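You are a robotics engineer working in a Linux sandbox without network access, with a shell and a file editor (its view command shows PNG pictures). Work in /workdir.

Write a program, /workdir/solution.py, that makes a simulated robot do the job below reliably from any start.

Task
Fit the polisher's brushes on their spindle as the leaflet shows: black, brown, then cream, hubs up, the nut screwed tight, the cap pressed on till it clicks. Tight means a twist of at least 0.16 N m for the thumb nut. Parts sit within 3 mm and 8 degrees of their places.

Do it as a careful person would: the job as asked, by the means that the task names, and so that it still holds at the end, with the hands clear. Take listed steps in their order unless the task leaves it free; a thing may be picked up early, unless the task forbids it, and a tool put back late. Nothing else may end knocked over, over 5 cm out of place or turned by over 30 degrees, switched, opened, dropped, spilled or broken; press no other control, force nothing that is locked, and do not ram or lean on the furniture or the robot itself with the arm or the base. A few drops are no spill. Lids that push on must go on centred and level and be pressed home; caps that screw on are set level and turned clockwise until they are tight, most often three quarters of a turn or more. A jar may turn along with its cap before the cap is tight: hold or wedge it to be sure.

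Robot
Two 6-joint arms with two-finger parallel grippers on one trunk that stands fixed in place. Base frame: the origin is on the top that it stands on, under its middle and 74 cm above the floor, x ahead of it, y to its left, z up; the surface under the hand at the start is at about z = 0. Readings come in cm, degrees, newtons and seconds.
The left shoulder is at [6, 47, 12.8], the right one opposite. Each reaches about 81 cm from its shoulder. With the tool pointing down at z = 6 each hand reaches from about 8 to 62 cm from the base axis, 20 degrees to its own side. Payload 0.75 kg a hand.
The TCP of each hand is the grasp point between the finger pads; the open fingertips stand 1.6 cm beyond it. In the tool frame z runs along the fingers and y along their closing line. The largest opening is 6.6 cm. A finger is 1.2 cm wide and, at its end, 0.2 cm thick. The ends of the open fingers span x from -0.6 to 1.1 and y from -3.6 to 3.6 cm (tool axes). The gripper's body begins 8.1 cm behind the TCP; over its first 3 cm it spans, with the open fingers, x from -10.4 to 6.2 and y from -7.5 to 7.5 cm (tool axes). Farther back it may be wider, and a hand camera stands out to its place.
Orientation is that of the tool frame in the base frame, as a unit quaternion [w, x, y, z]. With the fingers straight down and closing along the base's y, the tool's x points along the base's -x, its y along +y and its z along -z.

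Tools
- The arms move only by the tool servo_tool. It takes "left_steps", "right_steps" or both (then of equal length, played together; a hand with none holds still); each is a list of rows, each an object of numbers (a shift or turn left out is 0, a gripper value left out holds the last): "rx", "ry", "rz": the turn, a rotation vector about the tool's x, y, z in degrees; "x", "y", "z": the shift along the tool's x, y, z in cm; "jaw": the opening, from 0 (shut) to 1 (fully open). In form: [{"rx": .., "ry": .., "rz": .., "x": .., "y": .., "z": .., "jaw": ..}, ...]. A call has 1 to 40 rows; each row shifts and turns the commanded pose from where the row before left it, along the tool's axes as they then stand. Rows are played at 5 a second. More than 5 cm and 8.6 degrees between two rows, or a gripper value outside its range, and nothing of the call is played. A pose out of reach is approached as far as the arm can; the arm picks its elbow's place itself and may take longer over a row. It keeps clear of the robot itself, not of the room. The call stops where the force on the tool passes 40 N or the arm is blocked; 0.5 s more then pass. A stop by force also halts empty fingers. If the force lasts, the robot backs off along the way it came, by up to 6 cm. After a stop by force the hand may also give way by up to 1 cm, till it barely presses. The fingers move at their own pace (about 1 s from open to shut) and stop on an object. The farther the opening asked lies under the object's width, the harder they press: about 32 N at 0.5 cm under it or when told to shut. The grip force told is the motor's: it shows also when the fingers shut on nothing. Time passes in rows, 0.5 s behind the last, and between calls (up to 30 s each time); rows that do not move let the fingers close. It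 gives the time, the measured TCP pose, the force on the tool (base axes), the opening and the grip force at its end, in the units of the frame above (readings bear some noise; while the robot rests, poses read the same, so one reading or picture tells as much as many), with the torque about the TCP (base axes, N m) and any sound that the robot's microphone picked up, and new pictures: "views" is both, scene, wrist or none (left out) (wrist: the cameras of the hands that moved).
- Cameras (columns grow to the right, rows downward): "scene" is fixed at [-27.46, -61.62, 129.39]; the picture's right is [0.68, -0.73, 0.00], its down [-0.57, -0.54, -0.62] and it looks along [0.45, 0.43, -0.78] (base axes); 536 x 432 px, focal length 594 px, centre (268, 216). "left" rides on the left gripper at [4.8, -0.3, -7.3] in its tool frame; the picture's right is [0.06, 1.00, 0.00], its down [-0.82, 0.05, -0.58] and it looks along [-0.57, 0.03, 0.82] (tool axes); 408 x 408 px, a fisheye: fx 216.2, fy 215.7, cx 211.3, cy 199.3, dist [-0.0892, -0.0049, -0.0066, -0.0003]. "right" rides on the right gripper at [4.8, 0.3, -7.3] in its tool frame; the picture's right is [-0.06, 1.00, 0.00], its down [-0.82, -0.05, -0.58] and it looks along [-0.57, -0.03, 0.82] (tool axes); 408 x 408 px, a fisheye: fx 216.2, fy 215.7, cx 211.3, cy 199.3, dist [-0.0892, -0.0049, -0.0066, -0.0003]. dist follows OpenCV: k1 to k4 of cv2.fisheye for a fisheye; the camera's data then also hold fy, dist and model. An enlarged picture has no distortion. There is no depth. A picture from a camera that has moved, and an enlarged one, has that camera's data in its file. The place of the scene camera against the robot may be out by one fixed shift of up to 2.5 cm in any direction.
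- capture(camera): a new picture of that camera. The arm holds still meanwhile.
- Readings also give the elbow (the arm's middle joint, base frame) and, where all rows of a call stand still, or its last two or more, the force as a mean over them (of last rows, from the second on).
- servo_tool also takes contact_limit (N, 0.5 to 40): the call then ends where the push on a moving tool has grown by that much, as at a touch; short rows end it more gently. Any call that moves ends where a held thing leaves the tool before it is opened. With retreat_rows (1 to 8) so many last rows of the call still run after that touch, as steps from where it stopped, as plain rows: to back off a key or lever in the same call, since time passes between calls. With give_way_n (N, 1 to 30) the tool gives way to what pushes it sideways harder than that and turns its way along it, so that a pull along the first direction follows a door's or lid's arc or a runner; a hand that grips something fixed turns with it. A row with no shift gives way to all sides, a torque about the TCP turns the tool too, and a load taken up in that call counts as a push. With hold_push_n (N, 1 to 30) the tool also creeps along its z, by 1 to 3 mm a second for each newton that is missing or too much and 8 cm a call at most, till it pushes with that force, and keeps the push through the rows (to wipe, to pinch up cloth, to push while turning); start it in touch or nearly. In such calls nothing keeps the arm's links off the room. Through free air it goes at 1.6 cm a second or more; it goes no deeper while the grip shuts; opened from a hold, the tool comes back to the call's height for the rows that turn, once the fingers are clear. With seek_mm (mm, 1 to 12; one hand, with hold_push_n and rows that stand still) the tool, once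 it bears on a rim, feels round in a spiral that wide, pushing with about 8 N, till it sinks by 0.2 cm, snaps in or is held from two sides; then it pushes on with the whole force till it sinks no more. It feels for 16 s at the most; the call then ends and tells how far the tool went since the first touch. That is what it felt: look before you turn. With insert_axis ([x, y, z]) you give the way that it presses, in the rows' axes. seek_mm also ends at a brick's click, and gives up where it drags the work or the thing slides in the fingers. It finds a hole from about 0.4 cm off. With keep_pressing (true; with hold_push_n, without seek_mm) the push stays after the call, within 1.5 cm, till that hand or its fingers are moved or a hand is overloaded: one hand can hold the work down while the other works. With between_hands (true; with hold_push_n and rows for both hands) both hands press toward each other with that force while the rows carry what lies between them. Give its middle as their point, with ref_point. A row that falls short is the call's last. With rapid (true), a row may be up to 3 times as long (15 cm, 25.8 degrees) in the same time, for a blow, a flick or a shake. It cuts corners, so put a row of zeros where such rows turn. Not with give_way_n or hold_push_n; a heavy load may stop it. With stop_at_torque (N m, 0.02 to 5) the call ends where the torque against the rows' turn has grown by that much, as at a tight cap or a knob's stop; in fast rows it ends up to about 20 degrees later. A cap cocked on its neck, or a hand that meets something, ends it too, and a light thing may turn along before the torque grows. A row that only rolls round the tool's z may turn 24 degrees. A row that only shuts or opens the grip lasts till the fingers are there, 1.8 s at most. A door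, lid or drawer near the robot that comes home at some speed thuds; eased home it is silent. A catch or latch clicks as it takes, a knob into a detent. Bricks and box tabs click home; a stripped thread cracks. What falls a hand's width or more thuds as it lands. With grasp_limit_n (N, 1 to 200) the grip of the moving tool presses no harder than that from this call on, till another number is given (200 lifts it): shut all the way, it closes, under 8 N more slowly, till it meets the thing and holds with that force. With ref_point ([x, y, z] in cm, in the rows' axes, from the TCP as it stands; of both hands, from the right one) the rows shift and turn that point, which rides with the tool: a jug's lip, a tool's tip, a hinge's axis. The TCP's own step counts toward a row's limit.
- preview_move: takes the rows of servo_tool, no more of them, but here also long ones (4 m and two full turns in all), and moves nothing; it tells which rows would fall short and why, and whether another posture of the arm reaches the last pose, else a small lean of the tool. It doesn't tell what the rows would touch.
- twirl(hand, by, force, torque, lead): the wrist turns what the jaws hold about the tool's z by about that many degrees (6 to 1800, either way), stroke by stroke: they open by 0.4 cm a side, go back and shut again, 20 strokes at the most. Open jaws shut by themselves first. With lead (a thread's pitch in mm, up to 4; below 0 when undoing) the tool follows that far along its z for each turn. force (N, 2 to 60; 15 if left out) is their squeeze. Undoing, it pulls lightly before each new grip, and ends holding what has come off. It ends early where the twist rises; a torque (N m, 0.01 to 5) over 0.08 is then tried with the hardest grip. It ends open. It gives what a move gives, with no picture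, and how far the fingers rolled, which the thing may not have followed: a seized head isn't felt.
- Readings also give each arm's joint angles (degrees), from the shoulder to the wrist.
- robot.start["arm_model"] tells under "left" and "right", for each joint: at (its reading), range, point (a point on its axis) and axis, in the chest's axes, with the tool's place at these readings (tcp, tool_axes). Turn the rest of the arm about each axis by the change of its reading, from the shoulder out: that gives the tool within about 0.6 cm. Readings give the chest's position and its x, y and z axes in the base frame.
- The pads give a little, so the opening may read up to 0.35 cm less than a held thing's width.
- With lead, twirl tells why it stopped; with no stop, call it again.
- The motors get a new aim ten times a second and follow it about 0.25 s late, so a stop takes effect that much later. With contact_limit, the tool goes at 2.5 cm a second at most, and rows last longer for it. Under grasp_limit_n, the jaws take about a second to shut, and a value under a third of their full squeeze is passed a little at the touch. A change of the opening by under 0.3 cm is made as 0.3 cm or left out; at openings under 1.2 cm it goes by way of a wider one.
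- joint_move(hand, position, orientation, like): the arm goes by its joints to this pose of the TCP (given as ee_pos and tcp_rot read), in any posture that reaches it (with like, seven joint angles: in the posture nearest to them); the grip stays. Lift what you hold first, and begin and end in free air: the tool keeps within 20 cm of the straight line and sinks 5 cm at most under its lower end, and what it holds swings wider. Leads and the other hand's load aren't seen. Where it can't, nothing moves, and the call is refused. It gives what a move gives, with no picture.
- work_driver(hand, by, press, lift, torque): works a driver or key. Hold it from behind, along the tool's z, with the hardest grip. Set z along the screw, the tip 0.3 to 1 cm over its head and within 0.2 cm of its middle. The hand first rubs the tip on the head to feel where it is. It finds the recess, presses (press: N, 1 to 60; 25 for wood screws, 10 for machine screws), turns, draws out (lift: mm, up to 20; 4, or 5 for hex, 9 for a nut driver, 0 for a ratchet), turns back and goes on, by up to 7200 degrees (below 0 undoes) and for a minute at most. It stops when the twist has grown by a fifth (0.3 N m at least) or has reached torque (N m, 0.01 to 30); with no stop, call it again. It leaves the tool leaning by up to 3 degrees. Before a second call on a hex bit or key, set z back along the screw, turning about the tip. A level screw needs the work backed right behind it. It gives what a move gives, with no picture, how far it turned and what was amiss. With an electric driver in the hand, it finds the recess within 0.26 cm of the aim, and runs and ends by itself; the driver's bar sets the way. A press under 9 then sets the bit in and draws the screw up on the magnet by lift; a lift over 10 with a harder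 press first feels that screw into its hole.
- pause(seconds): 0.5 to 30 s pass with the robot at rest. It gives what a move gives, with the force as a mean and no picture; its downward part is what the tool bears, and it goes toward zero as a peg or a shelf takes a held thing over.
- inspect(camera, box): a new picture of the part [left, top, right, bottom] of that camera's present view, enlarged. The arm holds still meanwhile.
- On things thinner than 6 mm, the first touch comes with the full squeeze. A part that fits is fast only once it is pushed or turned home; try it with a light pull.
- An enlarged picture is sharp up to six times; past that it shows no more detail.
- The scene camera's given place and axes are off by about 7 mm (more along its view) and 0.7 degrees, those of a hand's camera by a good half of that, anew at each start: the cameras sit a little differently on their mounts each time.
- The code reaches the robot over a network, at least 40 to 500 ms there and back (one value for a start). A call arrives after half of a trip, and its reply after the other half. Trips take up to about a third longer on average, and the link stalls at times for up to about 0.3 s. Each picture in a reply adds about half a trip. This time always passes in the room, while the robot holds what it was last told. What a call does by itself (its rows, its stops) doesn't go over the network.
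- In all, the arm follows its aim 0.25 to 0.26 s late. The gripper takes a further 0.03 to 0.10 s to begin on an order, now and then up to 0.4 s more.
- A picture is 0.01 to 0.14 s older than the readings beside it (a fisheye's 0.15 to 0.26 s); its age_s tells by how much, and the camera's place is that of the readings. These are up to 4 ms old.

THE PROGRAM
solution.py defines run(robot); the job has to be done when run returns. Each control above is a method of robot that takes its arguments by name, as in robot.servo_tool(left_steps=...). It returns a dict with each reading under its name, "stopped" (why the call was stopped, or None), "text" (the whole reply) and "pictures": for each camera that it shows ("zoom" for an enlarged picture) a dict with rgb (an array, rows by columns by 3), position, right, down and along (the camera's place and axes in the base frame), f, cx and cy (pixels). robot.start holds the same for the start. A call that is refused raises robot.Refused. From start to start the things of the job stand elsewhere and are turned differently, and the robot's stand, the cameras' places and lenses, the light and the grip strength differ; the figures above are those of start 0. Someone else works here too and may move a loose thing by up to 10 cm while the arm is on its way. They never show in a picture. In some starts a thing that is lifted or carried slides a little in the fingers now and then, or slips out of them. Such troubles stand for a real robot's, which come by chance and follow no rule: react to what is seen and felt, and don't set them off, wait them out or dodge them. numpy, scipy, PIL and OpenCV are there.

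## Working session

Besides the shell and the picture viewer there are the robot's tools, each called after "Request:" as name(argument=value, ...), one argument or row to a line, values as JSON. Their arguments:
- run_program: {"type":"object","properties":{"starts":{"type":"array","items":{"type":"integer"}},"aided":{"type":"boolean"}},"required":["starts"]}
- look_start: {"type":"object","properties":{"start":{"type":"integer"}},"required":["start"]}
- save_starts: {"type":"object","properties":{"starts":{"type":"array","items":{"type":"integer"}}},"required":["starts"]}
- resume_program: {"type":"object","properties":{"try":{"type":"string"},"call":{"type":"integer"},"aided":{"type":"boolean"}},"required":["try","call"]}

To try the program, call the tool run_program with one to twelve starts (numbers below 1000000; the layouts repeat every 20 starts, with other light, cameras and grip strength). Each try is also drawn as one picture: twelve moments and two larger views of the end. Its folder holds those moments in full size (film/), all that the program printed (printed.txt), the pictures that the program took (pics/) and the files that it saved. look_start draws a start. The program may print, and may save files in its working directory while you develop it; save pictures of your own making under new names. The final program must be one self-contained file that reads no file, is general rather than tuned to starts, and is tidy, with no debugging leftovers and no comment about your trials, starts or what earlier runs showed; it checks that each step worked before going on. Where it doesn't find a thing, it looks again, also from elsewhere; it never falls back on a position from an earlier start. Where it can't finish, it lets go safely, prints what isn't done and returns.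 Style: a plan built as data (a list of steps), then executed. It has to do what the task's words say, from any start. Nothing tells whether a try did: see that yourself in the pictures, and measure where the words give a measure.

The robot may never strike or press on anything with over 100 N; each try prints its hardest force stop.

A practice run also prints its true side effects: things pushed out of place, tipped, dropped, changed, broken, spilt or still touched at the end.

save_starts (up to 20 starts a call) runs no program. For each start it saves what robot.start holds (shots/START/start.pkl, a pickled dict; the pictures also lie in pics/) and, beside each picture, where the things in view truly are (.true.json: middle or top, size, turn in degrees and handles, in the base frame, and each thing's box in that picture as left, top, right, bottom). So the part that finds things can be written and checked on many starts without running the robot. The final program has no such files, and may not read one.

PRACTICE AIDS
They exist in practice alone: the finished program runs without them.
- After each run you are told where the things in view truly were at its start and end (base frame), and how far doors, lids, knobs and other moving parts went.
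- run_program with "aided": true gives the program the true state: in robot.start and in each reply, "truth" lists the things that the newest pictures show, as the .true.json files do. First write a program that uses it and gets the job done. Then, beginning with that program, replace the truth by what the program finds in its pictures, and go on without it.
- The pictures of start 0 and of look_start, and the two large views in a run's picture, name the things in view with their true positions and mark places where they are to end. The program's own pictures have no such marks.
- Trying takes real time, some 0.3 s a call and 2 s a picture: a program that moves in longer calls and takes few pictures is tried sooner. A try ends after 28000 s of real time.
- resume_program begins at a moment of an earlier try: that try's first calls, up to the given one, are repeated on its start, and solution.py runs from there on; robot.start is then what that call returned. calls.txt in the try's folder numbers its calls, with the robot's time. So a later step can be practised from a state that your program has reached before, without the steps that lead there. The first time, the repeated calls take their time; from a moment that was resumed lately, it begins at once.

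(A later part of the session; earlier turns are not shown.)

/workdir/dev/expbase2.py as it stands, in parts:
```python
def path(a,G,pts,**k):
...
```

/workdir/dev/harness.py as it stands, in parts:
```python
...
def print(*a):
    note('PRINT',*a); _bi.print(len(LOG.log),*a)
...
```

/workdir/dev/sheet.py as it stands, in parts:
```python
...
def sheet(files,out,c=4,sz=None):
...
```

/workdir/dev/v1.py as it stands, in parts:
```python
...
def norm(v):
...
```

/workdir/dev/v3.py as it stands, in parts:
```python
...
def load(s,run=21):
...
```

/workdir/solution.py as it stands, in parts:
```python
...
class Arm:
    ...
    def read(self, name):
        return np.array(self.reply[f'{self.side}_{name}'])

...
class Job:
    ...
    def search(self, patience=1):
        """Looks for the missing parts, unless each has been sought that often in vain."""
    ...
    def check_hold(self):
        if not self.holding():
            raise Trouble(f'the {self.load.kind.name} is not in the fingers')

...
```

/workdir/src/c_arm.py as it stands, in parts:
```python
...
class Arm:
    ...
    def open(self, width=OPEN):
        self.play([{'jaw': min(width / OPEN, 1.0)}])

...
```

```bash
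cd /workdir && awk -F'[][]' '$2>=500 && $2<=640' runs/035_start119/notes.txt | cut -c1-210 | head -90
```

```text
[501]     settle 0.16
[504]     settle 0.06
[506]     push 8 [35.64  1.34 19.38] [ 4.5 -6.5  8.2]
[507]     push 12 [35.68  1.24 18.93] [-4.5  6.7 10.1]
[508]     push 12 [35.68  1.26 18.92] [ 4.5 -7.4 11.8]
[509]     push 16 [35.68  1.27 18.91] [ 3.1 -4.3 11.9]
[510]     push 20 [35.65  1.28 18.85] [ 3.1 -6.1 16.3]
[511]     push 24 [35.65  1.28 18.84] [ 0.9 -3.3 16.6]
[512]     push 28 [35.65  1.27 18.82] [-5.1  5.2 32.2]
[513]     push 32 [35.65  1.27 18.83] [ 3.9 -9.2 33.7]
[517]   height bearing 18.0 -> 18.01 q 0.57 ([35.8, 1.0, 18.4], 52.0, 0)
[518] pick thumb nut left [36. 20.  0.] lean 30 slant 30 swing -16 
[524]   close thumb nut [36. 20.  0.] -> [36.   19.85 -0.08] tilt 0.0 q 0.78 ([36.1, 19.7, 0.7], 90.0, 0)
[526]     settle 0.05
[527]     settle 0.05
[528]   take 3.31 33.0 in tool [0.17 0.   0.98] [ 1.3 -0.2  5.8]
[531]    ! servo_tool stopped in row 5 (left hand): the held thing left the tool; the commanded pose is now the measured one thud 
[533]    AFTERDROP [('thumb nut', [33.9, 20.3, 1.7], 137.0, 90)]
[534] PRINT Mishap: stopped in row 5 (left hand): the held thing left the tool; the commanded pose is now the measured one.
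[547]   strangers 3 [(array([33.79, 20.44]), np.float64(1.8), ['thumb nut']), (array([-5.88, 28.6 ]), np.float64(2.4), ['thumb nut'])]
[558]   fallen thumb nut [33.79 20.44  0.  ] 1.84 3 -> [33.7  20.61  1.7 ] tilt 90.0 head 45 q 0.57 ([33.9, 20.3, 1.7], 137.0, 90)
[561] pick thumb nut left [33.7  20.61  0.  ] lean -40 slant 50 swing 89 
[566]   close thumb nut [33.21 20.12  1.7 ] -> [33.12 19.99  1.59] tilt 90.0 q 0.67 ([33.9, 20.3, 1.7], 137.0, 90)
[568]     settle 0.06
[569]     settle 0.05
[570]   take 3.31 33.0 in tool [ 0.18 -0.    0.9 ] [ 1.3 -0.8  3.4]
[572] put thumb nut left [22. 10.  0.]
[575]   held thumb nut d [ 0.01  0.11 -0.02] at [22.7  14.08  6.23] tilt 5.2 yaw 21.1 q 0.59 ([22.9, 13.8, 7.0], 49.0, 178)
[577]     settle 0.05
[582] pick thumb nut left [22. 10.  0.] lean 30 slant 30 swing -16 
[588]   close thumb nut [22. 10.  0.] -> [22.17  9.92  0.03] tilt 0.0 q 0.79 None
[590]     settle 0.11
[591]     settle 0.14
[592]   take 3.22 33.0 in tool [0.21 0.   0.86] [-0.5  0.2  6.5]
[597]   held thumb nut d [ 0.14 -0.05  0.02] at [35.8   1.04 23.12] tilt 0.5 yaw 25.9 q 0.83 ([35.9, 0.8, 23.8], 76.0, 179)
[603]     settle 0.2
[606]   sink 21.5 0.0 [0. 0.] True [ 0.04  0.04 21.5 ] [ 1.9 -4.   0.8]
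[608]   sink 21.1 0 [0 0] True [-0.06 -0.03 20.99] [ 2.4 -2.7 -0.6]
[609]   held thumb nut d [-0.01  0.04  0.01] at [35.63  1.31 20.99] tilt 0.5 yaw 30.2 q 0.81 ([35.7, 1.0, 21.7], 80.0, 180)
[614]   sink 19.95 0 [0 0] True [ 0.   -0.01 19.74] [-0.2  0.3  1.6]
[614]     relax [35.65  1.08 20.64] swing 0 [-0.2  0.3  1.6] [0.09 0.07 0.01]
[618]   height thumb nut 19.9 -> 18.92 q 0.61 ([35.8, 1.0, 19.6], 77.0, 180)
[619]   height thumb nut 20.4 -> 18.9 q 0.61 ([35.8, 1.0, 19.6], 77.0, 180)
[619] PRINT Mishap: the thumb nut is not in its place.
[624]   height thumb nut 19.9 -> 18.89 q 0.6 ([35.8, 1.0, 19.6], 77.0, 180)
[625]   height thumb nut 20.4 -> 18.88 q 0.61 ([35.8, 1.0, 19.6], 77.0, 180)
[637]   strangers 3 [(array([-6.25,  5.25]), np.float64(1.6), ['thumb nut']), (array([ -6.25, -15.25]), np.float64(1.6), ['thumb nut']), (array([-7.41, 18.34]), np.float64(2.8), ['thumb nut']), (array([-7.89, 1
```

```bash
cd /workdir && awk -F'[][]' '$2>=75 && $2<=135' runs/035_start121/notes.txt | cut -c1-230 | head -40; echo ......; awk -F'[][]' '$2>=195 && $2<=235' runs/035_start115/notes.txt | cut -c1-200 | head -50
```

```text
[76] pick flange left [38.24 -1.53  0.  ] lean 20 slant 20 swing -80 
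[82]   close flange [38.24 -1.53  0.  ] -> [38.31 -1.58 -0.07] tilt 0.0 q 0.71 ([38.4, -1.8, 0.5], -52.0, 0)
[86]     settle 0.64
[87]     settle 0.19
[88]   take 4.86 32.7 in tool [ 0.04 -0.    0.92] [-1.1  1.8  3.5]
[90] put flange left [44. 34.  0.]
[92]    ! servo_tool stopped in row 17 (left hand): the held thing left the tool; the commanded pose is now the measured one thud 
[93]    ! pause None thud 
[95]    AFTERDROP [('brush flange', [67.0, 81.4, -73.5], 110.0, 180)]
[96]    AFTERDROP [('brush flange', [67.0, 81.4, -73.5], 110.0, 180)]
[97] PRINT Mishap: stopped in row 17 (left hand): the held thing left the tool; the commanded pose is now the measured one.
[109]   strangers 3 [(array([63.94, -7.18]), np.float64(2.8), ['flange'])]
[120]   fallen flange [63.94 -7.18  0.  ] 2.85 2 -> [67.27 -4.94  1.95] tilt 81.1 head 100 q 0.16 ([33.7, 24.3, 0.5], -39.0, 0)
[120] tour left 7 ['flange']
......
[199]   close brown brush [ 0.37 13.83  0.  ] -> [ 0.44 13.76  0.01] tilt 0.0 q 0.61 ([0.8, 13.9, 1.8], 71.0, 0)
[201]     settle 0.08
[202]     settle 0.18
[203]   take 3.67 27.4 in tool [ 0.24 -0.    0.94] [ 0.9 -0.2  5.9]
[208]   held brown brush d [-0.07  0.16  0.09] at [25.26 21.35 23.84] tilt 0.7 yaw 44.0 q 0.6 ([25.7, 21.2, 25.4], 134.0, 0)
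[210]     settle 0.03
[212]   sink 21.5 0.0 [0. 0.] True [-0.11  0.05 21.42] [-0.6  0.   0.6]
[213]   sink 21.1 0 [0 0] True [-0.1   0.04 20.98] [ 0.  -0.6  1.2]
[214]   held brown brush d [ 0.04 -0.06 -0.05] at [25.52 21.07 20.93] tilt 0.1 yaw 0.4 q 0.59 ([25.9, 21.0, 22.6], 149.0, 1)
[219]   sink 17.35 0 [0 0] True [-0.13 -0.07 17.3 ] [ 3.6 -4.1  2.9]
[220]     relax [25.62 20.93 12.1 ] swing 15 [-0.3  0.2  3.3] [0.11 0.   0.08]
[221]    ! servo_tool stopped in row 1 (left hand): the force on the tool passed its limit at 40 N (the readings are from after the stop); the commanded pose is now the measured one None 
[221] PRINT Mishap: stopped in row 1 (left hand): the force on the tool passed its limit at 40 N (the readings are from after the stop); the commanded pose is now the measured one.
[221]     relax [25.63 20.9  12.23] swing 16 [ 0.7 -0.8 -1.9] [-0.2  -0.04  0.01]
[229]   height brown brush 8.7 -> 8.59 q 0.51 ([25.8, 21.0, 10.5], 149.0, 0)
[232] pick spacer left [ 29.83 -21.2    0.  ] lean 40 slant 40 swing 0 
```

```bash
cd /workdir && cat dev/m10.py; cat dev/sheet.py; python3 dev/m10.py runs/035_start119 1150 1182 left | cut -c1-220; python3 dev/m10.py runs/035_start115 217 225 left | cut -c1-220
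```

```text
import sys,pickle,numpy as np
np.set_printoptions(precision=2,suppress=True,linewidth=200)
start,log,notes=pickle.load(open(sys.argv[1]+'/log.pkl','rb'))
side=sys.argv[4] if len(sys.argv)>4 else 'left'
for i in range(int(sys.argv[2]),min(int(sys.argv[3]),len(log))):
    n,k,r=log[i]
    rows=k.get(side+'_steps',[])
    print(i+1,n[:6],len(rows),{a:b for a,b in k.items() if 'steps' not in a},[x['jaw'] for x in rows if 'jaw' in x],np.array(r[side+'_ee_pos']),np.array(r[side+'_joint angles']),np.array(r[side+'_wrist_force']),r[side+'_gripper_width'],(r.get('stopped') or '')[:20])
import sys, glob, os, numpy as np
from PIL import Image, ImageDraw
def sheet(files,out,c=4,sz=None):
    ims=[]
    for f in files:
        if isinstance(f,str): im=Image.open(f).convert('RGB'); name=f.split('/')[-1][:-4]
        else: im=Image.fromarray(f[1]); name=f[0]
        if sz: im.thumbnail((sz,sz))
        ImageDraw.Draw(im).text((3,3),name,fill=(255,255,0)); ims.append(im)
    w=max(i.width for i in ims); h=max(i.height for i in ims)
    S=Image.new('RGB',(w*min(c,len(ims)),h*((len(ims)+c-1)//c)))
    for k,i in enumerate(ims): S.paste(i,(k%c*w,k//c*h))
    if os.path.exists(out): os.remove(out)
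    S.save(out)
if __name__=='__main__':
    a=sys.argv[1].split('_'); run=glob.glob(f'runs/{int(a[0]):03d}_'+(f'start{a[1]}' if len(a)>1 else '*'))[0]
    ids=[]
    for a in sys.argv[2].split(','):
        if '-' in a: x,y=a.split('-'); ids+=range(int(x),int(y)+1)
        else: ids.append(int(a))
    fs=[f for i in ids for f in sorted(glob.glob(f'{run}/pics/{i:03d}_*.png'))]
    sheet(fs,'dev/s.png',int(sys.argv[3]) if len(sys.argv)>3 else 4,int(sys.argv[4]) if len(sys.argv)>4 else None)
1151 servo_ 35 {} [] [ 1.28 20.18 33.7 ] [ 93.3 -23.3   0.   93.8   9.2  94.2 -15.6] [ 0.1 -3.1  3. ] 6.61 
218 servo_ 2 {} [] [25.2  20.28 22.72] [ 62.4 -25.5   0.  121.7 -16.8  53.   28.4] [-1.7  3.   9.1] 3.67 
219 servo_ 2 {} [] [25.16 20.32 21.97] [ 62.4 -24.7   0.  122.1 -16.9  53.2  29. ] [ 3.6 -4.1  2.9] 3.67 
220 servo_ 10 {} [] [24.93 20.16 13.45] [ 62.4 -20.    0.  135.5 -22.2  35.3  36. ] [-0.3  0.2  3.3] 3.67 
221 servo_ 1 {} [] [24.93 20.13 13.58] [ 62.5 -20.1   0.  135.4 -22.3  35.3  36.2] [ 0.7 -0.8 -1.9] 3.67 stopped in row 1 (le
222 servo_ 1 {} [] [24.93 20.13 13.58] [ 62.5 -20.1   0.  135.4 -22.3  35.3  36.2] [-0.1 -0.2 -0.2] 3.67 
223 servo_ 1 {} [0.8181818181818182] [24.88 20.11 13.55] [ 62.5 -20.1   0.  135.4 -22.   35.3  36. ] [-1.3 -0.2  0.3] 5.39 
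224 servo_ 4 {} [] [23.16 21.81 18.4 ] [ 64.8 -29.1   0.  132.9 -19.6  45.7  33.9] [ 0.  -0.8 -2.7] 5.39 
225 servo_ 9 {} [] [23.29 21.91 32.72] [ 65.1 -29.4   0.  105.7 -15.7  71.8  26.2] [-0.1  2.1 -2.8] 5.39 Traceback (most recent call last):
  File "/workdir/dev/m10.py", line 8, in <module>
    print(i+1,n[:6],len(rows),{a:b for a,b in k.items() if 'steps' not in a},[x['jaw'] for x in rows if 'jaw' in x],np.array(r[side+'_ee_pos']),np.array(r[side+'_joint angles']),np.array(r[side+'_wrist_force']),r[side+'_gripper_width'],(r.get('stopped') or '')[:20])
                                                                                                                             ~^^^^^^^^^^^^^^^^
KeyError: 'left_ee_pos'
```

```bash
cd /workdir && grep -h "AFTERDROP\| ! " runs/035_start119/notes.txt | tail -22 | cut -c1-260 | uniq -f1 | head -12; ls runs | wc -l; du -sh runs; df -h . | tail -1
```

```text
[531]    ! servo_tool stopped in row 5 (left hand): the held thing left the tool; the commanded pose is now the measured one thud 
[533]    AFTERDROP [('thumb nut', [33.9, 20.3, 1.7], 137.0, 90)]
[1165]    ! servo_tool None None s allow a turn about the tool's z of: [20.0, 0.0]
139
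9.6G	runs
/dev/vda        252G   12G   70G  15% /
```

```bash
cd /workdir && sed -i "s/^    n,k,r=log\[i\]/    n,k,r=log[i]\n    if side+'_ee_pos' not in r: print(i+1,n,r['text'][:160]); continue/" dev/m10.py && python3 dev/m10.py runs/035_start119 1150 1172 left | cut -c1-200; python3 - <<'E'
import pickle
start,log,notes=pickle.load(open('/workdir/runs/035_start119/log.pkl','rb'))
for i in (1164,1165,1166,1167,1168,1169): print(i+1,log[i][0],log[i][2]['text'][-420:],'\n')
E
python3 dev/sheet.py 35_119 524,558,566,575,588,597,618,619 4 380
```

```text
1151 servo_ 35 {} [] [ 1.28 20.18 33.7 ] [ 93.3 -23.3   0.   93.8   9.2  94.2 -15.6] [ 0.1 -3.1  3. ] 6.61 
1152 inspect 5.63 times; it has an f, cx and cy of its own
1153 preview_move left hand would fall short: row 10, 11 (row 10: the arm would meet the robot's body; short by 2.0 cm and 5.0 degrees; no clear posture reaches the last pose fro
1154 preview_move left hand would fall short: row 10, 11 (row 10: the arm would meet the robot's body; short by 1.6 cm and 4.0 degrees; no clear posture reaches the last pose fro
1155 preview_move every row is in reach
1156 servo_ 16 {} [] [-24.12  16.49  32.92] [139.5  18.9   0.   44.8 -11.6 114.4  82.6] [ 4.4  2.9 -6.1] 6.61 
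1157 inspect 5.60 times; it has an f, cx and cy of its own
1158 preview_move left hand would fall short: row 7, 8, 9, 10, 11 (row 7: the arm would meet the robot's body; short by 1.5 cm and 3.0 degrees; no clear posture reaches the last 
1159 preview_move left hand would fall short: row 7, 8, 9, 10, 11 (row 7: the arm would meet the robot's body; short by 1.2 cm and 2.0 degrees; no clear posture reaches the last 
1160 preview_move every row is in reach
1161 servo_ 8 {} [] [-9.5   6.07 34.52] [116.5   2.1   0.   69.1 -12.8  84.4  34.9] [-2.8 -5.3  3.1] 6.61 
1162 inspect 2.33 times; it has an f, cx and cy of its own
1163 joint_ 0 {'hand': 'left', 'position': [-9.201082442613037, 6.36437552704661, 35.76111362508472], 'orientation': [0.16380967182900755, 0.6226860794425396, 0.7404579966133709, -0.1927443725120536],
1164 servo_ 1 {} [1.0] [-9.46  6.12 34.55] [116.5   1.9   0.   69.2 -12.8  84.3  34.7] [-0.4 -1.3 -0.1] 6.61 
1165 servo_ 27 {} [] [-5.77  3.69 34.25] [109.9   4.4   0.   66.5 -10.6  84.7  30.8] [ 2.3  5.3 -3.3] 6.61 
1166 joint_ 0 {'hand': 'left', 'position': [-5.77, 3.69, 34.25], 'orientation': [0.15694053080610196, 0.6107685625638745, 0.7577128812167216, -0.16793636417468236], 'like': [109.9, 4.4, 0.0, 66.5, -10
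1167 joint_ 0 {'hand': 'left', 'position': [-5.77, 3.69, 34.25], 'orientation': [0.15694053080610196, 0.6107685625638745, 0.7577128812167216, -0.16793636417468236], 'like': [109.9, 4.6, 0.0, 66.4, -10
1168 servo_ 1 {} [1.0] [-5.86  3.65 34.  ] [109.9   4.7   0.   66.5 -10.4  84.8  30.8] [-0.4  0.2  2.1] 6.61 
1169 servo_ 24 {} [] [-5.8   3.61 33.92] [109.8   4.7   0.   66.5 -10.3  84.8  30.5] [-0.9  1.3  0.9] 6.61 
1170 joint_ 0 {'hand': 'left', 'position': [-5.8, 3.61, 33.92], 'orientation': [0.15404390877189186, 0.6131747797218813, 0.757215837274819, -0.1640467599908459], 'like': [109.8, 4.7, 0.0, 66.5, -10.3,
1171 joint_ 0 {'hand': 'left', 'position': [-5.8, 3.61, 33.92], 'orientation': [0.15404390877189186, 0.6131747797218813, 0.757215837274819, -0.1640467599908459], 'like': [109.8, 4.9, 0.0, 66.5, -10.3,
1172 servo_ 1 {} [1.0] [-5.84  3.57 33.66] [109.8   4.9   0.   66.6 -10.3  84.9  30.4] [ 0.  -0.2  1.2] 6.61 
1165 servo_tool ht_tcp_rot: [0.094, 0.171, 0.981, 0.012]
right_wrist_force: [1.2, 0.3, -0.2]
right_torque: [0.04, 0.03, 0.01]
right_gripper_width: 6.58
right_gripper_force: 0.1
right_joint angles: [-21.6, -18.5, 0.0, 87.7, 3.7, 100.5, -0.9]
right_elbow: [2.41, -45.61, 43.09]
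left joints allow a turn about the tool's z of: [20.0, 0.0]
chest position: [-0.01, 0.02, 12.81]
chest axes: [[1.0, 0.0, 0.0], [0.0, 1.0, 0.0], [0.0, 0.0, 1.0]] 

1166 joint_move 3.21, 39.08, 42.2]
right_ee_pos: [32.27, -56.04, 34.16]
right_tcp_rot: [0.094, 0.171, 0.981, 0.012]
right_wrist_force: [1.9, 0.5, 1.2]
right_torque: [-0.01, 0.01, -0.01]
right_gripper_width: 6.58
right_gripper_force: 0.1
right_joint angles: [-21.6, -18.5, 0.0, 87.7, 3.7, 100.5, -0.9]
right_elbow: [2.41, -45.61, 43.09]
chest position: [-0.01, 0.02, 12.81]
chest axes: [[1.0, 0.0, 0.0], [0.0, 1.0, 0.0], [0.0, 0.0, 1.0]] 

1167 joint_move 3.21, 39.08, 42.2]
right_ee_pos: [32.27, -56.04, 34.17]
right_tcp_rot: [0.094, 0.171, 0.981, 0.012]
right_wrist_force: [0.9, -0.4, 0.6]
right_torque: [0.04, -0.01, 0.02]
right_gripper_width: 6.58
right_gripper_force: 0.0
right_joint angles: [-21.6, -18.5, 0.0, 87.7, 3.7, 100.5, -0.9]
right_elbow: [2.41, -45.61, 43.09]
chest position: [-0.01, 0.02, 12.81]
chest axes: [[1.0, 0.0, 0.0], [0.0, 1.0, 0.0], [0.0, 0.0, 1.0]] 

1168 servo_tool 
right_wrist_force: [1.1, -1.2, -0.4]
right_mean force: [1.11, -0.22, 0.61]
right_torque: [-0.03, -0.04, 0.0]
right_gripper_width: 6.58
right_gripper_force: 0.1
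right_joint angles: [-21.6, -18.5, 0.0, 87.7, 3.7, 100.5, -0.9]
right_elbow: [2.41, -45.61, 43.09]
left joints allow a turn about the tool's z of: [20.0, 0.0]
chest position: [-0.01, 0.02, 12.81]
chest axes: [[1.0, 0.0, 0.0], [0.0, 1.0, 0.0], [0.0, 0.0, 1.0]] 

1169 servo_tool ht_tcp_rot: [0.094, 0.171, 0.981, 0.012]
right_wrist_force: [1.4, -0.4, 1.3]
right_torque: [0.01, -0.01, 0.0]
right_gripper_width: 6.58
right_gripper_force: 0.1
right_joint angles: [-21.6, -18.5, 0.0, 87.7, 3.7, 100.5, -0.9]
right_elbow: [2.41, -45.61, 43.09]
left joints allow a turn about the tool's z of: [20.0, 0.0]
chest position: [-0.01, 0.02, 12.81]
chest axes: [[1.0, 0.0, 0.0], [0.0, 1.0, 0.0], [0.0, 0.0, 1.0]] 

1170 joint_move [3.1, 39.03, 42.19]
right_ee_pos: [32.26, -56.04, 34.17]
right_tcp_rot: [0.094, 0.171, 0.981, 0.012]
right_wrist_force: [1.6, 0.5, 0.3]
right_torque: [-0.01, -0.03, 0.0]
right_gripper_width: 6.58
right_gripper_force: 0.0
right_joint angles: [-21.6, -18.5, 0.0, 87.7, 3.7, 100.5, -0.9]
right_elbow: [2.41, -45.61, 43.09]
chest position: [-0.01, 0.02, 12.81]
chest axes: [[1.0, 0.0, 0.0], [0.0, 1.0, 0.0], [0.0, 0.0, 1.0]] 
Traceback (most recent call last):
  File "/workdir/dev/sheet.py", line 22, in <module>
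    sheet(fs,'dev/s.png',int(sys.argv[3]) if len(sys.argv)>3 else 4,int(sys.argv[4]) if len(sys.argv)>4 else None)
    ~~~~~^^^^^^^^^^^^^^^^^^^^^^^^^^^^^^^^^^^^^^^^^^^^^^^^^^^^^^^^^^^^^^^^^^^^^^^^^^^^^^^^^^^^^^^^^^^^^^^^^^^^^^^^^
  File "/workdir/dev/sheet.py", line 10, in sheet
    w=max(i.width for i in ims); h=max(i.height for i in ims)
ValueError: max() iterable argument is empty
```

View /workdir/dev/s.png

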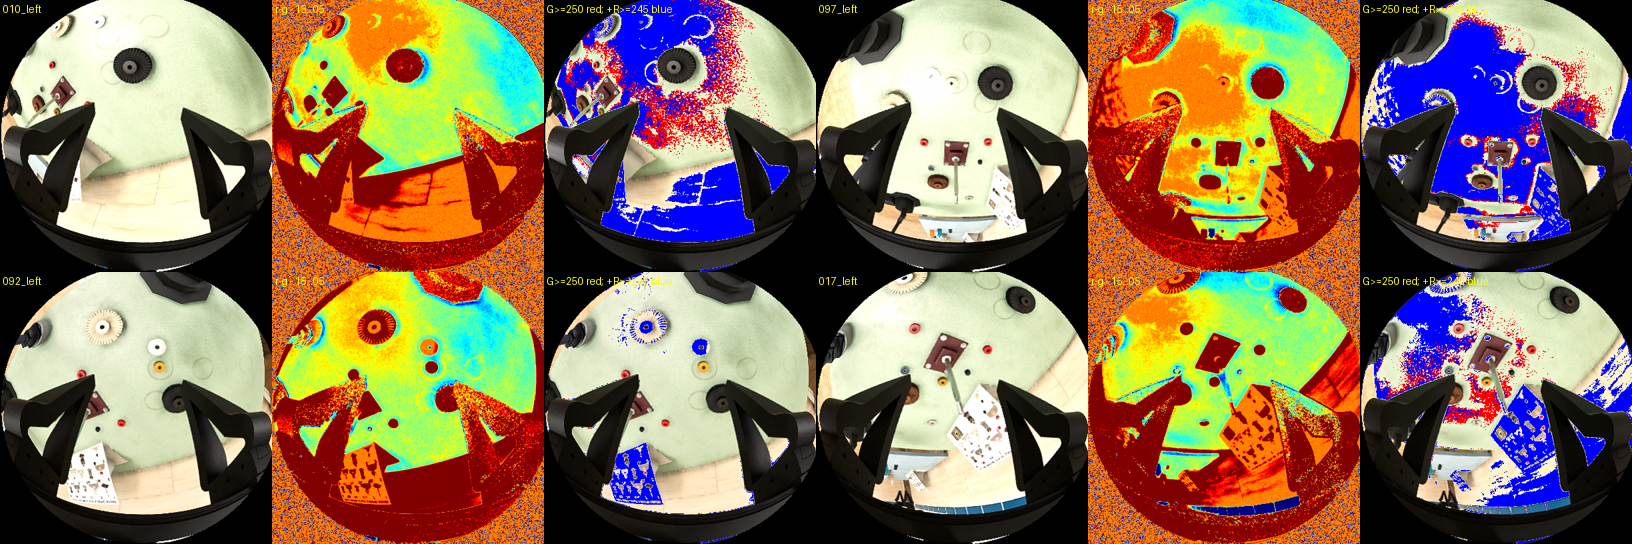

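```bash
cd /workdir && ls runs/035_start119 runs/035_start119/pics | head -14; cat > dev/lsheet.py <<'E'
import sys,pickle,glob
sys.path.insert(0,'dev'); from sheet import sheet
items=[]
for spec in sys.argv[3:]:
    run,ids=spec.split(':'); a,b=run.split('_')
    start,log,notes=pickle.load(open(f'runs/{int(a):03d}_start{b}/log.pkl','rb'))
    for i in ids.split(','):
        for cam,p in log[int(i)-1][2].get('pictures',{}).items(): items.append((f'{run} {i} {cam}',p['rgb'].copy()))
    del log
sheet(items,'dev/s.png',int(sys.argv[1]),int(sys.argv[2]))
E
python3 dev/lsheet.py 4 380 35_119:524,558,566,575,588,597,618,619
```

```text
runs/035_start119:
calls.txt
film
film.png
log.pkl
notes.txt
pics
printed.txt
solution.py

runs/035_start119/pics:
000_left.json
000_left.png
000_right.json
```

View /workdir/dev/s.png

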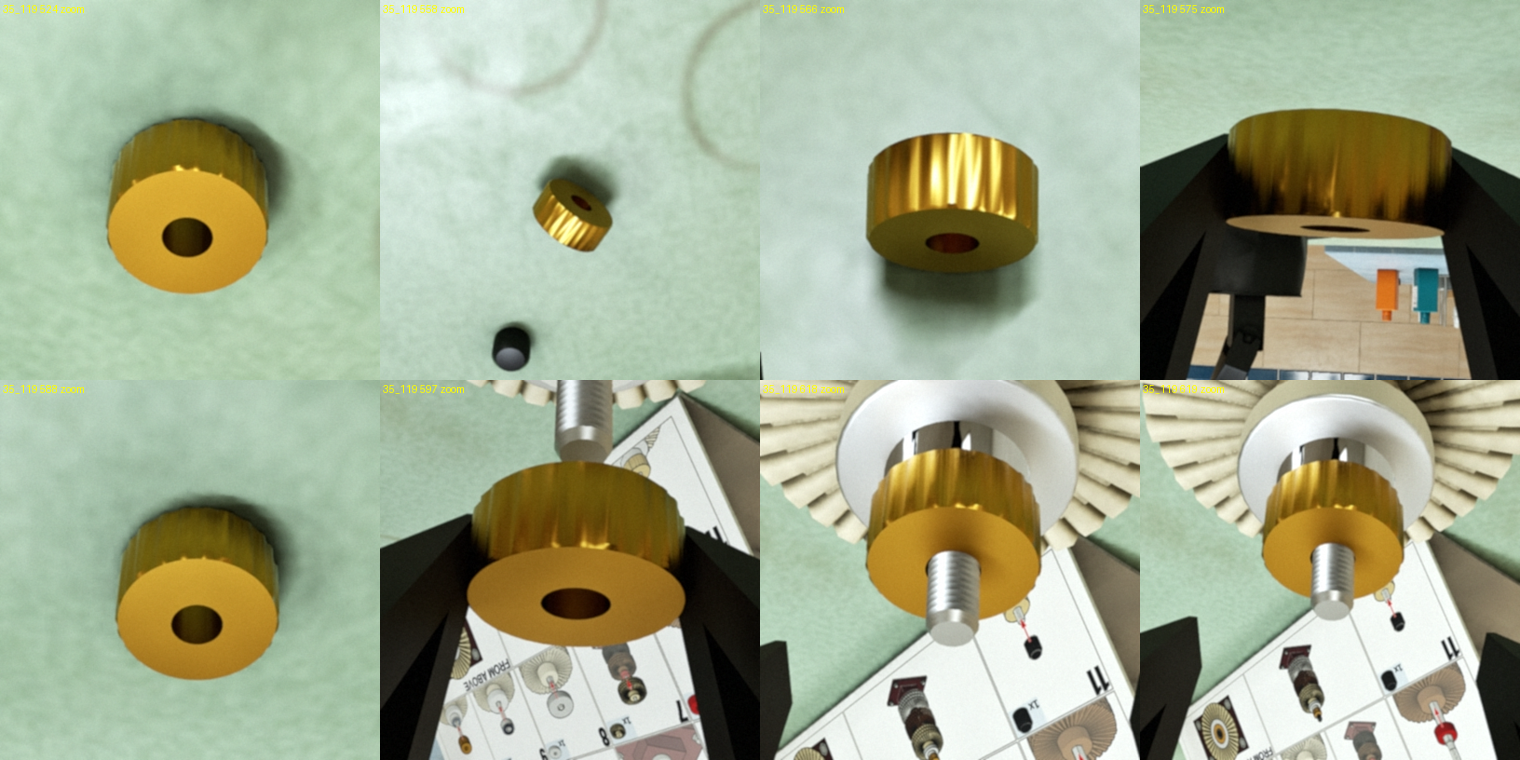

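```bash
cd /workdir && grep -H "height .*, 1[67][0-9])\|height .*, 180)" runs/*/notes.txt | cut -c1-150; cat dev/x_resume.py; cat dev/x_slip.py; cat > dev/slips.py <<'E'
import pickle,glob,re,numpy as np,os,json
out=[]
for d in sorted(glob.glob('runs/0[23]*_start*')):
    if not os.path.exists(d+'/notes.txt') or not os.path.exists(d+'/log.pkl'): continue
    if 'x_slip' in open(d+'/solution.py').read() or 'SLIPS' in open(d+'/solution.py').read(): continue
    L=open(d+'/notes.txt').read().split('\n')
    idx=[(int(l[1:l.index(']')]),l) for l in L if l.startswith('[') and ('left the tool' in l and ' ! ' in l or 'not in the fingers' in l)]
    if not idx: continue
    start,log,notes=pickle.load(open(d+'/log.pkl','rb'))
    for i,l in idx:
        pk=[x for x in L if ' pick ' in x and int(x[1:x.index(']')])<=i][-1]
        side='left' if ' left ' in pk else 'right'; name=pk.split('pick ')[1].split(' '+side)[0]
        tk=[int(x[1:x.index(']')]) for x in L if '  take ' in x and int(x[1:x.index(']')])<=i]
        j=i-1
        while side+'_ee_pos' not in log[j][2]: j-=1
        r=log[j][2]; p=np.array(r[side+'_ee_pos'])
        t0=log[tk[-1]-1][2]['clock'] if tk else 0
        T=None
        for n,k,rr in log[i:i+40]:
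            if rr.get('truth'):
                c=[t for t in rr['truth'] if name.split()[-1] in t['name'] and ('flange' in name)==('flange' in t['name'])]
                if c: T=min(c,key=lambda t:np.linalg.norm(np.array(t['centre'][:2])-p[:2])); break
        print(d[5:],i,name[:8],'put' if any(' put ' in x and tk and tk[-1]<=int(x[1:x.index(']')])<=i for x in L) else '   ','dt',round(r['clock']-t0,1),'z',round(p[2]),'rows',len(log[j][1].get(side+'_steps',[])),re.search(r'row \d+|not in',l).group(0),
              T and (round(np.linalg.norm(np.array(T['centre'][:2])-p[:2]),1),T['centre'][2],T['tilt']),flush=True)
    del log
E
python3 dev/slips.py
```

```text
runs/022_start3/notes.txt:[379]   height bearing 18.5 -> 20.29 ([38.8, 7.5, 16.3], 142.0, 180)
runs/022_start3/notes.txt:[397]   height bearing 18.0 -> 21.74 ([38.8, 7.5, 16.3], 142.0, 180)
runs/028_start10/notes.txt:[533]   height spacer 12.3 -> 12.33 q 0.59 ([30.8, -9.0, 12.9], 156.0, 180)
runs/028_start4/notes.txt:[625]   height spacer 7.5 -> 7.51 q 0.64 ([30.8, 16.0, 8.1], 29.0, 180)
runs/030_start100/notes.txt:[577]   height flange 17.1 -> 17.16 q 0.51 ([35.8, 1.0, 17.6], -89.0, 180)
runs/034_start236/notes.txt:[390]   height spacer 12.3 -> 12.21 q 0.56 ([35.8, -9.0, 12.9], -90.0, 180)
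runs/035_start119/notes.txt:[618]   height thumb nut 19.9 -> 18.92 q 0.61 ([35.8, 1.0, 19.6], 77.0, 180)
runs/035_start119/notes.txt:[619]   height thumb nut 20.4 -> 18.9 q 0.61 ([35.8, 1.0, 19.6], 77.0, 180)
runs/035_start119/notes.txt:[624]   height thumb nut 19.9 -> 18.89 q 0.6 ([35.8, 1.0, 19.6], 77.0, 180)
runs/035_start119/notes.txt:[625]   height thumb nut 20.4 -> 18.88 q 0.61 ([35.8, 1.0, 19.6], 77.0, 180)
runs/035_start119/notes.txt:[902]   height thumb nut 19.9 -> 18.92 q 0.65 ([35.8, 1.0, 19.6], 77.0, 180)
runs/035_start119/notes.txt:[903]   height thumb nut 20.4 -> 18.9 q 0.63 ([35.8, 1.0, 19.6], 77.0, 180)

# ---- dev experiment: carry on from a moment at which DONE parts are on the spindle and the next is lost
def run(robot):
    st = dict(robot.pause(seconds=0.5)); st['pictures'] = {s: robot.capture(camera=s)['pictures'][s] for s in SHOULDER}
    robot.start = st
    job = Job(robot); b = job.bench
    job.attempt(Job.survey)
    b.stack = list(STACK[:DONE]); b.loose = b.loose[DONE:]
    job.attempt(Job.locate_tip)
    for p in b.loose:
        if p.kind is STACK[DONE] and (not p.found or STACK[DONE:].count(p.kind) == 1): p.found = False
    for name, *step in PLAN[3 + DONE + (DONE > 7) + (DONE > 8):][:STEPS]:
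        if not job.attempt(*step, tries=4): print('Not done', name); break
    job.attempt(Job.withdraw)

# ---- dev experiment: let parts go near the spindle's tip, as a slip would
XS = dict(rng=None, done=set())
_fetch = Job.fetch
def _fetch_and_slip(job, part):
    _fetch(job, part)
    if XS['rng'] is None: XS['rng'] = np.random.default_rng(int(abs(job.robot.start['left_wrist_force'][0] * 1000 + job.robot.start['right_ee_pos'][0] * 100)) + XSEED)
    rng, arm = XS['rng'], job.main
    if part in XS['done']: return
    XS['done'].add(part)
    if rng.random() > XP: return
    r, a = rng.choice([0.3, 1.0, 2.0, 4.0]) * rng.uniform(.7, 1.3), rng.uniform(0, 6.3)
    arm.move(shift((r * math.cos(a), r * math.sin(a), rng.uniform(-1, 5))) @ arm.pose())
    note('SLIP', part.kind.name, _r(job.held_pose()[:3, 3] - job.bench.spindle[:3, 3]))
    arm.open(); LOG.pause(seconds=2.0); T = LOG.capture(camera='scene').get('truth') or []
    sp = job.bench.spindle[:3, 3]
    note('   AFTERDROP', [(t['name'], _r(np.array(t['centre']) - sp), t['tilt']) for t in T if part.kind.name.split()[-1] in t['name'] and (part.kind is FLANGE) == ('flange' in t['name'])])
    raise Trouble('simulated slip')
Job.fetch = _fetch_and_slip
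XSEED, XP = 0, 0.4
023_start1 61 cap put dt 10.1 z 32 rows 24 row 11 (np.float64(4.6), 0.9, 90)
023_start1 146 spacer     dt 6.8 z 32 rows 9 row 9 (np.float64(2.4), 0.6, 0)
023_start10 193 brown br     dt 65.5 z 12 rows 4 not in (np.float64(10.4), 1.8, 0)
023_start12 173 brown br     dt 5.9 z 32 rows 9 row 9 (np.float64(1.9), 1.8, 0)
023_start2 155 brown br     dt 54.8 z 11 rows 4 not in (np.float64(12.5), 1.8, 0)
023_start2 181 brown br put dt 12.9 z 8 rows 4 row 3 (np.float64(1.0), 1.8, 0)
023_start2 297 flange     dt 2.0 z 5 rows 5 row 5 (np.float64(0.4), 0.5, 0)
023_start2 436 thumb nu     dt 6.4 z 31 rows 9 row 9 (np.float64(0.7), 0.7, 0)
023_start5 212 brown br     dt 5.8 z 32 rows 9 row 9 (np.float64(3.3), 5.2, 90)
023_start6 59 flange     dt 5.0 z 20 rows 9 row 5 (np.float64(0.5), 0.5, 0)
023_start7 90 black br     dt 44.5 z 12 rows 4 not in (np.float64(2.6), 1.8, 0)
023_start8 153 brown br put dt 6.1 z 32 rows 9 row 9 (np.float64(3.0), 1.8, 0)
023_start9 95 black br     dt 13.9 z 27 rows 2 row 2 (np.float64(0.7), 5.7, 0)
023_start9 177 brown br put dt 52.0 z 11 rows 4 not in (np.float64(8.9), 1.8, 0)
023_start9 198 brown br     dt 1.5 z 7 rows 4 row 4 (np.float64(0.9), 1.8, 0)
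024_start0 61 cap     dt 118.0 z 8 rows 4 not in (np.float64(11.9), 0.8, 0)
024_start11 224 spacer     dt 60.2 z 9 rows 4 not in (np.float64(8.9), 0.6, 0)
024_start16 314 cream br     dt 3.5 z 12 rows 4 row 4 (np.float64(1.8), 1.8, 0)
024_start16 337 cream br     dt 1.6 z 7 rows 5 row 5 (np.float64(1.0), 1.8, 0)
024_start18 94 black br     dt 1.4 z 7 rows 4 row 4 (np.float64(0.7), 1.8, 0)
025_start2 60 thumb nu     dt 2.2 z 5 rows 5 row 5 (np.float64(0.6), 0.7, 0)
026_start1 295 cream br     dt 1.7 z 8 rows 4 row 4 (np.float64(1.2), 1.8, 0)
026_start15 129 spacer     dt 66.9 z 9 rows 4 not in (np.float64(8.4), 0.6, 0)
026_start15 439 thumb nu put dt 6.3 z 26 rows 10 row 8 (np.float64(1.0), 0.7, 0)
026_start2 237 cream br     dt 2.0 z 8 rows 4 row 4 (np.float64(0.8), 1.8, 0)
026_start5 86 flange     dt 1.7 z 4 rows 4 row 4 (np.float64(0.5), 0.5, 0)
026_start5 128 flange     dt 12.1 z 24 rows 6 row 6 (np.float64(0.7), 3.5, 0)
026_start5 225 brown br put dt 10.7 z 16 rows 24 row 22 (np.float64(0.9), 1.8, 0)
026_start6 320 bearing put dt 10.7 z 15 rows 24 row 22 (np.float64(2.7), 0.5, 0)
026_start7 597 cap     dt 371.2 z 9 rows 4 not in (np.float64(7.4), 0.8, 0)
027_start1 273 spacer     dt 105.7 z 10 rows 4 not in (np.float64(6.8), 0.6, 0)
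027_start12 61 flange     dt 5.0 z 19 rows 10 row 4 (np.float64(0.7), 0.5, 0)
027_start12 591 cap     dt 419.0 z 10 rows 4 not in (np.float64(11.8), 0.8, 0)
027_start14 247 spacer put dt 37.1 z 10 rows 4 not in (np.float64(11.4), 0.6, 0)
027_start16 443 thumb nu     dt 3.7 z 10 rows 4 row 4 (np.float64(1.1), 0.7, 0)
027_start17 454 thumb nu     dt 99.7 z 10 rows 4 not in (np.float64(4.9), 0.7, 0)
027_start19 87 thumb nu put dt 5.4 z 17 rows 9 row 3 (np.float64(1.1), 0.7, 0)
027_start19 168 black br     dt 74.0 z 12 rows 4 not in (np.float64(10.0), 1.8, 0)
027_start19 359 cream br     dt 7.0 z 32 rows 9 row 9 (np.float64(0.8), 1.8, 0)
027_start2 108 flange     dt 4.9 z 21 rows 9 row 5 (np.float64(0.6), 0.5, 0)
027_start2 353 flange     dt 64.9 z 9 rows 4 not in (np.float64(5.8), 0.5, 0)
027_start3 233 spacer     dt 55.6 z 10 rows 4 not in (np.float64(7.3), 0.6, 0)
027_start8 663 cap     dt 379.2 z 10 rows 4 not in (np.float64(5.8), 0.8, 0)
028_start10 314 brown br     dt 77.8 z 12 rows 4 not in (np.float64(7.0), 1.8, 0)
028_start10 428 spacer put dt 10.3 z 9 rows 20 row 20 (np.float64(0.3), 0.6, 180)
028_start10 468 spacer     dt 5.6 z 32 rows 9 row 9 (np.float64(1.7), 0.6, 180)
028_start16 352 flange     dt 4.6 z 21 rows 9 row 5 (np.float64(0.7), 0.5, 0)
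028_start16 387 flange     dt 1.7 z 5 rows 5 row 5 (np.float64(0.1), 0.5, 0)
028_start16 437 flange     dt 23.4 z 20 rows 4 row 4 (np.float64(0.5), 17.6, 0)
028_start18 357 flange     dt 86.1 z 9 rows 2 not in (np.float64(1.2), 4.4, 0)
028_start18 372 flange     dt 111.2 z 29 rows 10 row 9 (np.float64(0.6), 4.4, 0)
028_start6 59 flange     dt 5.3 z 25 rows 9 row 6 (np.float64(4.8), 0.5, 0)
029_start13 141 black br     dt 2.5 z 3 rows 5 row 4 (np.float64(6.0), 1.8, 180)
030_start100 117 flange     dt 8.0 z 33 rows 20 row 8 (np.float64(1.7), 0.5, 0)
030_start100 197 black br     dt 1.5 z 7 rows 4 row 4 (np.float64(1.0), 1.8, 0)
030_start100 485 flange     dt 9.0 z 31 rows 19 row 12 None
030_start105 85 flange     dt 1.7 z 5 rows 5 row 5 (np.float64(0.5), 0.5, 0)
030_start105 127 flange     dt 59.5 z 9 rows 4 not in (np.float64(3.7), 0.5, 0)
030_start105 203 black br     dt 1.8 z 7 rows 5 row 5 (np.float64(0.5), 1.8, 0)
030_start109 89 flange     dt 1.9 z 5 rows 5 row 5 (np.float64(0.4), 0.5, 0)
030_start109 680 thumb nu     dt 275.2 z 22 rows 2 not in (np.float64(0.5), 19.9, 0)
030_start111 211 brown br     dt 3.3 z 11 rows 4 row 4 (np.float64(0.5), 1.8, 0)
030_start111 338 cream br     dt 5.1 z 32 rows 9 row 9 (np.float64(0.6), 1.8, 0)
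030_start111 482 bearing     dt 3.0 z 10 rows 4 not in (np.float64(0.7), 0.5, 0)
034_start102 334 cream br     dt 1.9 z 7 rows 4 row 4 (np.float64(0.8), 1.8, 0)
034_start102 374 cream br     dt 4.2 z 17 rows 9 row 3 (np.float64(1.4), 1.8, 0)
034_start102 446 cream br     dt 5.3 z 24 rows 9 row 6 (np.float64(5.7), 1.8, 0)
034_start109 293 flange put dt 5.6 z 32 rows 9 row 9 (np.float64(1.7), 0.5, 0)
034_start109 332 flange     dt 3.0 z 9 rows 4 row 4 (np.float64(0.5), 0.5, 0)
034_start109 397 flange put dt 51.4 z 9 rows 4 not in (np.float64(4.6), 0.5, 0)
034_start109 566 thumb nu     dt 3.3 z 9 rows 4 row 4 (np.float64(1.4), 0.7, 0)
034_start207 590 cap     dt 339.3 z 9 rows 4 not in (np.float64(9.2), 0.8, 0)
034_start209 67 thumb nu     dt 115.7 z 8 rows 4 not in (np.float64(4.2), 0.7, 0)
034_start215 96 black br     dt 45.6 z 12 rows 4 not in (np.float64(10.8), 1.8, 0)
034_start223 133 black br     dt 62.6 z 12 rows 4 not in (np.float64(6.3), 1.8, 0)
034_start229 233 spacer     dt 60.2 z 9 rows 4 not in (np.float64(7.0), 0.6, 0)
034_start236 127 black br     dt 51.5 z 12 rows 4 not in (np.float64(5.0), 1.8, 0)
034_start236 276 spacer put dt 5.4 z 32 rows 9 row 9 (np.float64(3.8), 0.6, 180)
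034_start236 466 flange     dt 1.7 z 5 rows 4 row 1 (np.float64(0.8), 0.5, 0)
035_start112 97 black br     dt 58.1 z 11 rows 4 not in (np.float64(8.0), 1.8, 0)
035_start117 88 flange put dt 46.2 z 10 rows 4 not in (np.float64(6.0), 0.5, 0)
035_start119 397 bearing put dt 52.5 z 10 rows 4 not in (np.float64(7.8), 0.5, 0)
035_start119 531 thumb nu     dt 4.8 z 22 rows 9 row 5 (np.float64(2.1), 1.7, 90)
035_start121 92 flange put dt 10.0 z 33 rows 33 row 17 (np.float64(6.5), 0.5, 0)
035_start121 291 flange     dt 2.0 z 5 rows 5 row 5 (np.float64(0.1), 0.5, 0)
035_start122 153 black br     dt 3.1 z 11 rows 4 row 4 (np.float64(1.4), 1.8, 0)
035_start122 413 flange     dt 3.3 z 9 rows 4 row 4 (np.float64(1.8), 0.5, 0)
035_start122 555 thumb nu     dt 4.4 z 25 rows 9 row 6 (np.float64(2.4), 0.7, 0)
035_start123 69 bearing put dt 6.1 z 30 rows 9 row 8 (np.float64(2.4), 0.5, 0)
```

```bash
cd /workdir && awk -F'[][]' '$2>=596 && $2<=630' runs/035_start114/notes.txt | cut -c1-170; python3 dev/m10.py runs/035_start114 606 615 left | cut -c1-170; python3 - <<'E'
import pickle
start,log,notes=pickle.load(open('/workdir/runs/035_start114/log.pkl','rb'))
for i in range(605,615):
    if 'out of reach' in log[i][2]['text']: print(i+1,log[i][2]['text'][:400])
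E
echo; awk -F'[][]' '$2>=245 && $2<=290' runs/035_start113/notes.txt | cut -c1-170;  python3 dev/m10.py runs/035_start113 254 264 left | cut -c1-170
```

```text
[601] pick cap left [19.4  34.59  0.  ] lean 30 slant 30 swing 80 
[607]   close cap [19.4  34.59  0.  ] -> [19.39 34.56  0.11] tilt 0.0 q 0.76 ([19.7, 34.3, 0.8], 99.0, 0)
[609]     settle 0.13
[610]    ! servo_tool None None allow a turn about the tool's z of: [170.0, -10.0]
[614] PRINT Mishap: a pose is out of reach.
[626]   strangers 3 [(array([19.36, 34.48]), np.float64(1.3), ['cap'])]
607 inspect 4.77 times; it has an f, cx and cy of its own
608 servo_ 4 {} [] [18.35 34.21  4.66] [ 75.  -15.2   0.  149.7 -29.6  60.9 129.7] [-0.6 -1.   2.5] 3.45 
609 servo_ 3 {} [] [18.55 34.1   2.83] [ 74.6 -11.1   0.  150.9 -31.5  56.2 132.7] [-0.2 -1.   2.3] 3.45 
610 servo_ 2 {} [] [18.58 34.04  2.4 ] [ 74.6 -10.1   0.  151.2 -32.   55.  133.4] [-1.1 -0.3  2.3] 3.45 
611 joint_ 0 {'hand': 'left', 'position': [18.58, 34.04, 2.4], 'orientation': [0.22800296405779927, -0.3050039650773192, 0.9210119732334786, 0.08200106602078744], 'like':
612 servo_ 1 {} [0.5303030303030303] [18.57 34.09  2.33] [ 74.6  -9.9   0.  151.3 -32.   54.9 133.7] [-0.1 -0.4  1.5] 3.45 
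613 servo_ 4 {} [] [18.54 34.08  4.92] [ 74.7 -16.2   0.  149.8 -29.9  60.6 129.4] [ 0.4 -0.8 -3.7] 3.45 
614 servo_ 4 {} [] [16.59 32.76  9.04] [ 81.1 -21.2   0.  143.9 -25.6  72.6 128.5] [ 0.6 -0.4 -4. ] 3.45 
615 servo_ 9 {} [] [16.61 32.83 31.72] [ 81.  -28.8   0.  104.4 -27.2 115.  106.4] [ 0.3  1.7 -2.8] 3.45 
610 clock: 906.1
left_ee_pos: [18.58, 34.04, 2.4]
left_tcp_rot: [0.228, -0.305, 0.921, 0.082]
left_wrist_force: [-1.1, -0.3, 2.3]
left_torque: [0.14, 0.02, 0.09]
left_gripper_width: 3.45
left_gripper_force: 0.1
left_joint angles: [74.6, -10.1, 0.0, 151.2, -32.0, 55.0, 133.4]
left_elbow: [6.21, 46.39, 43.4]
left hand out of reach, approached as far as the arm can: row 1 (row 1: the arm would meet the r

[248]   height brown brush 8.7 -> 8.62 q 0.56 ([30.8, 6.0, 10.5], 30.0, 0)
[249] pick spacer left [30.27 36.82  0.  ] lean 30 slant 30 swing -16 
[255]   close spacer [30.27 36.82  0.  ] -> [30.29 36.83  0.2 ] tilt 0.0 q 0.7 ([30.3, 37.1, 0.6], -7.0, 0)
[259]     settle 0.1
[261]     settle 0.53
[264] PRINT Mishap: the fingers did not get down round the spacer.
[276]   strangers 3 [(array([30.27, 36.82]), np.float64(1.9), ['spacer'])]
[287]   fallen spacer [30.27 36.82  0.  ] 1.95 3 -> [30.44 36.82  0.6 ] tilt 0.0 head 0 q 0.74 ([30.3, 37.1, 0.6], -7.0, 0)
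[288] pick spacer left [30.44 36.82  0.  ] lean 30 slant 30 swing 16 
255 inspect 3.59 times; it has an f, cx and cy of its own
256 servo_ 4 {} [] [29.73 37.43  4.7 ] [ 13.5 -21.2   0.  155.1  30.7  21.7 -57.8] [-1.5  1.4  2. ] 4.62 
257 servo_ 3 {} [] [29.99 37.07  3.08] [ 13.7 -16.6   0.  156.1  41.8  17.2 -69.9] [1.5 0.4 1.1] 4.62 
258 servo_ 2 {} [] [29.97 37.33  3.28] [ 13.8 -17.7   0.  156.7  40.5  16.5 -67.6] [ 3.4 -0.9 -0.7] 4.62 
259 servo_ 2 {} [] [29.77 37.25  3.02] [ 13.8 -17.2   0.  156.8  41.9  16.7 -69.5] [ 1.4 -1.   0.2] 4.62 
260 servo_ 3 {} [] [29.61 37.35  1.77] [ 13.7 -14.1   0.  157.5  49.3  14.5 -77.1] [0.1 0.  4.4] 4.62 
261 servo_ 2 {} [] [30.   37.04  2.31] [ 14.1 -14.8   0.  157.1  49.4  14.5 -78.2] [-0.5 -1.7 -2. ] 4.62 
262 servo_ 1 {} [0.6969696969696969] [30.04 37.02  2.34] [ 14.1 -14.8   0.  157.1  49.9  14.5 -78.4] [ 0.2 -1.1 -0.9] 4.62 
263 servo_ 4 {} [] [29.75 37.24  4.9 ] [ 14.  -21.6   0.  155.   30.4  21.6 -57.2] [ 0.2 -0.3 -2.3] 4.62 
264 servo_ 4 {} [] [27.85 39.05  9.02] [  9.1 -35.    0.  153.6  21.5  36.4 -50. ] [ 0.1 -0.8 -2.8] 4.62 
```

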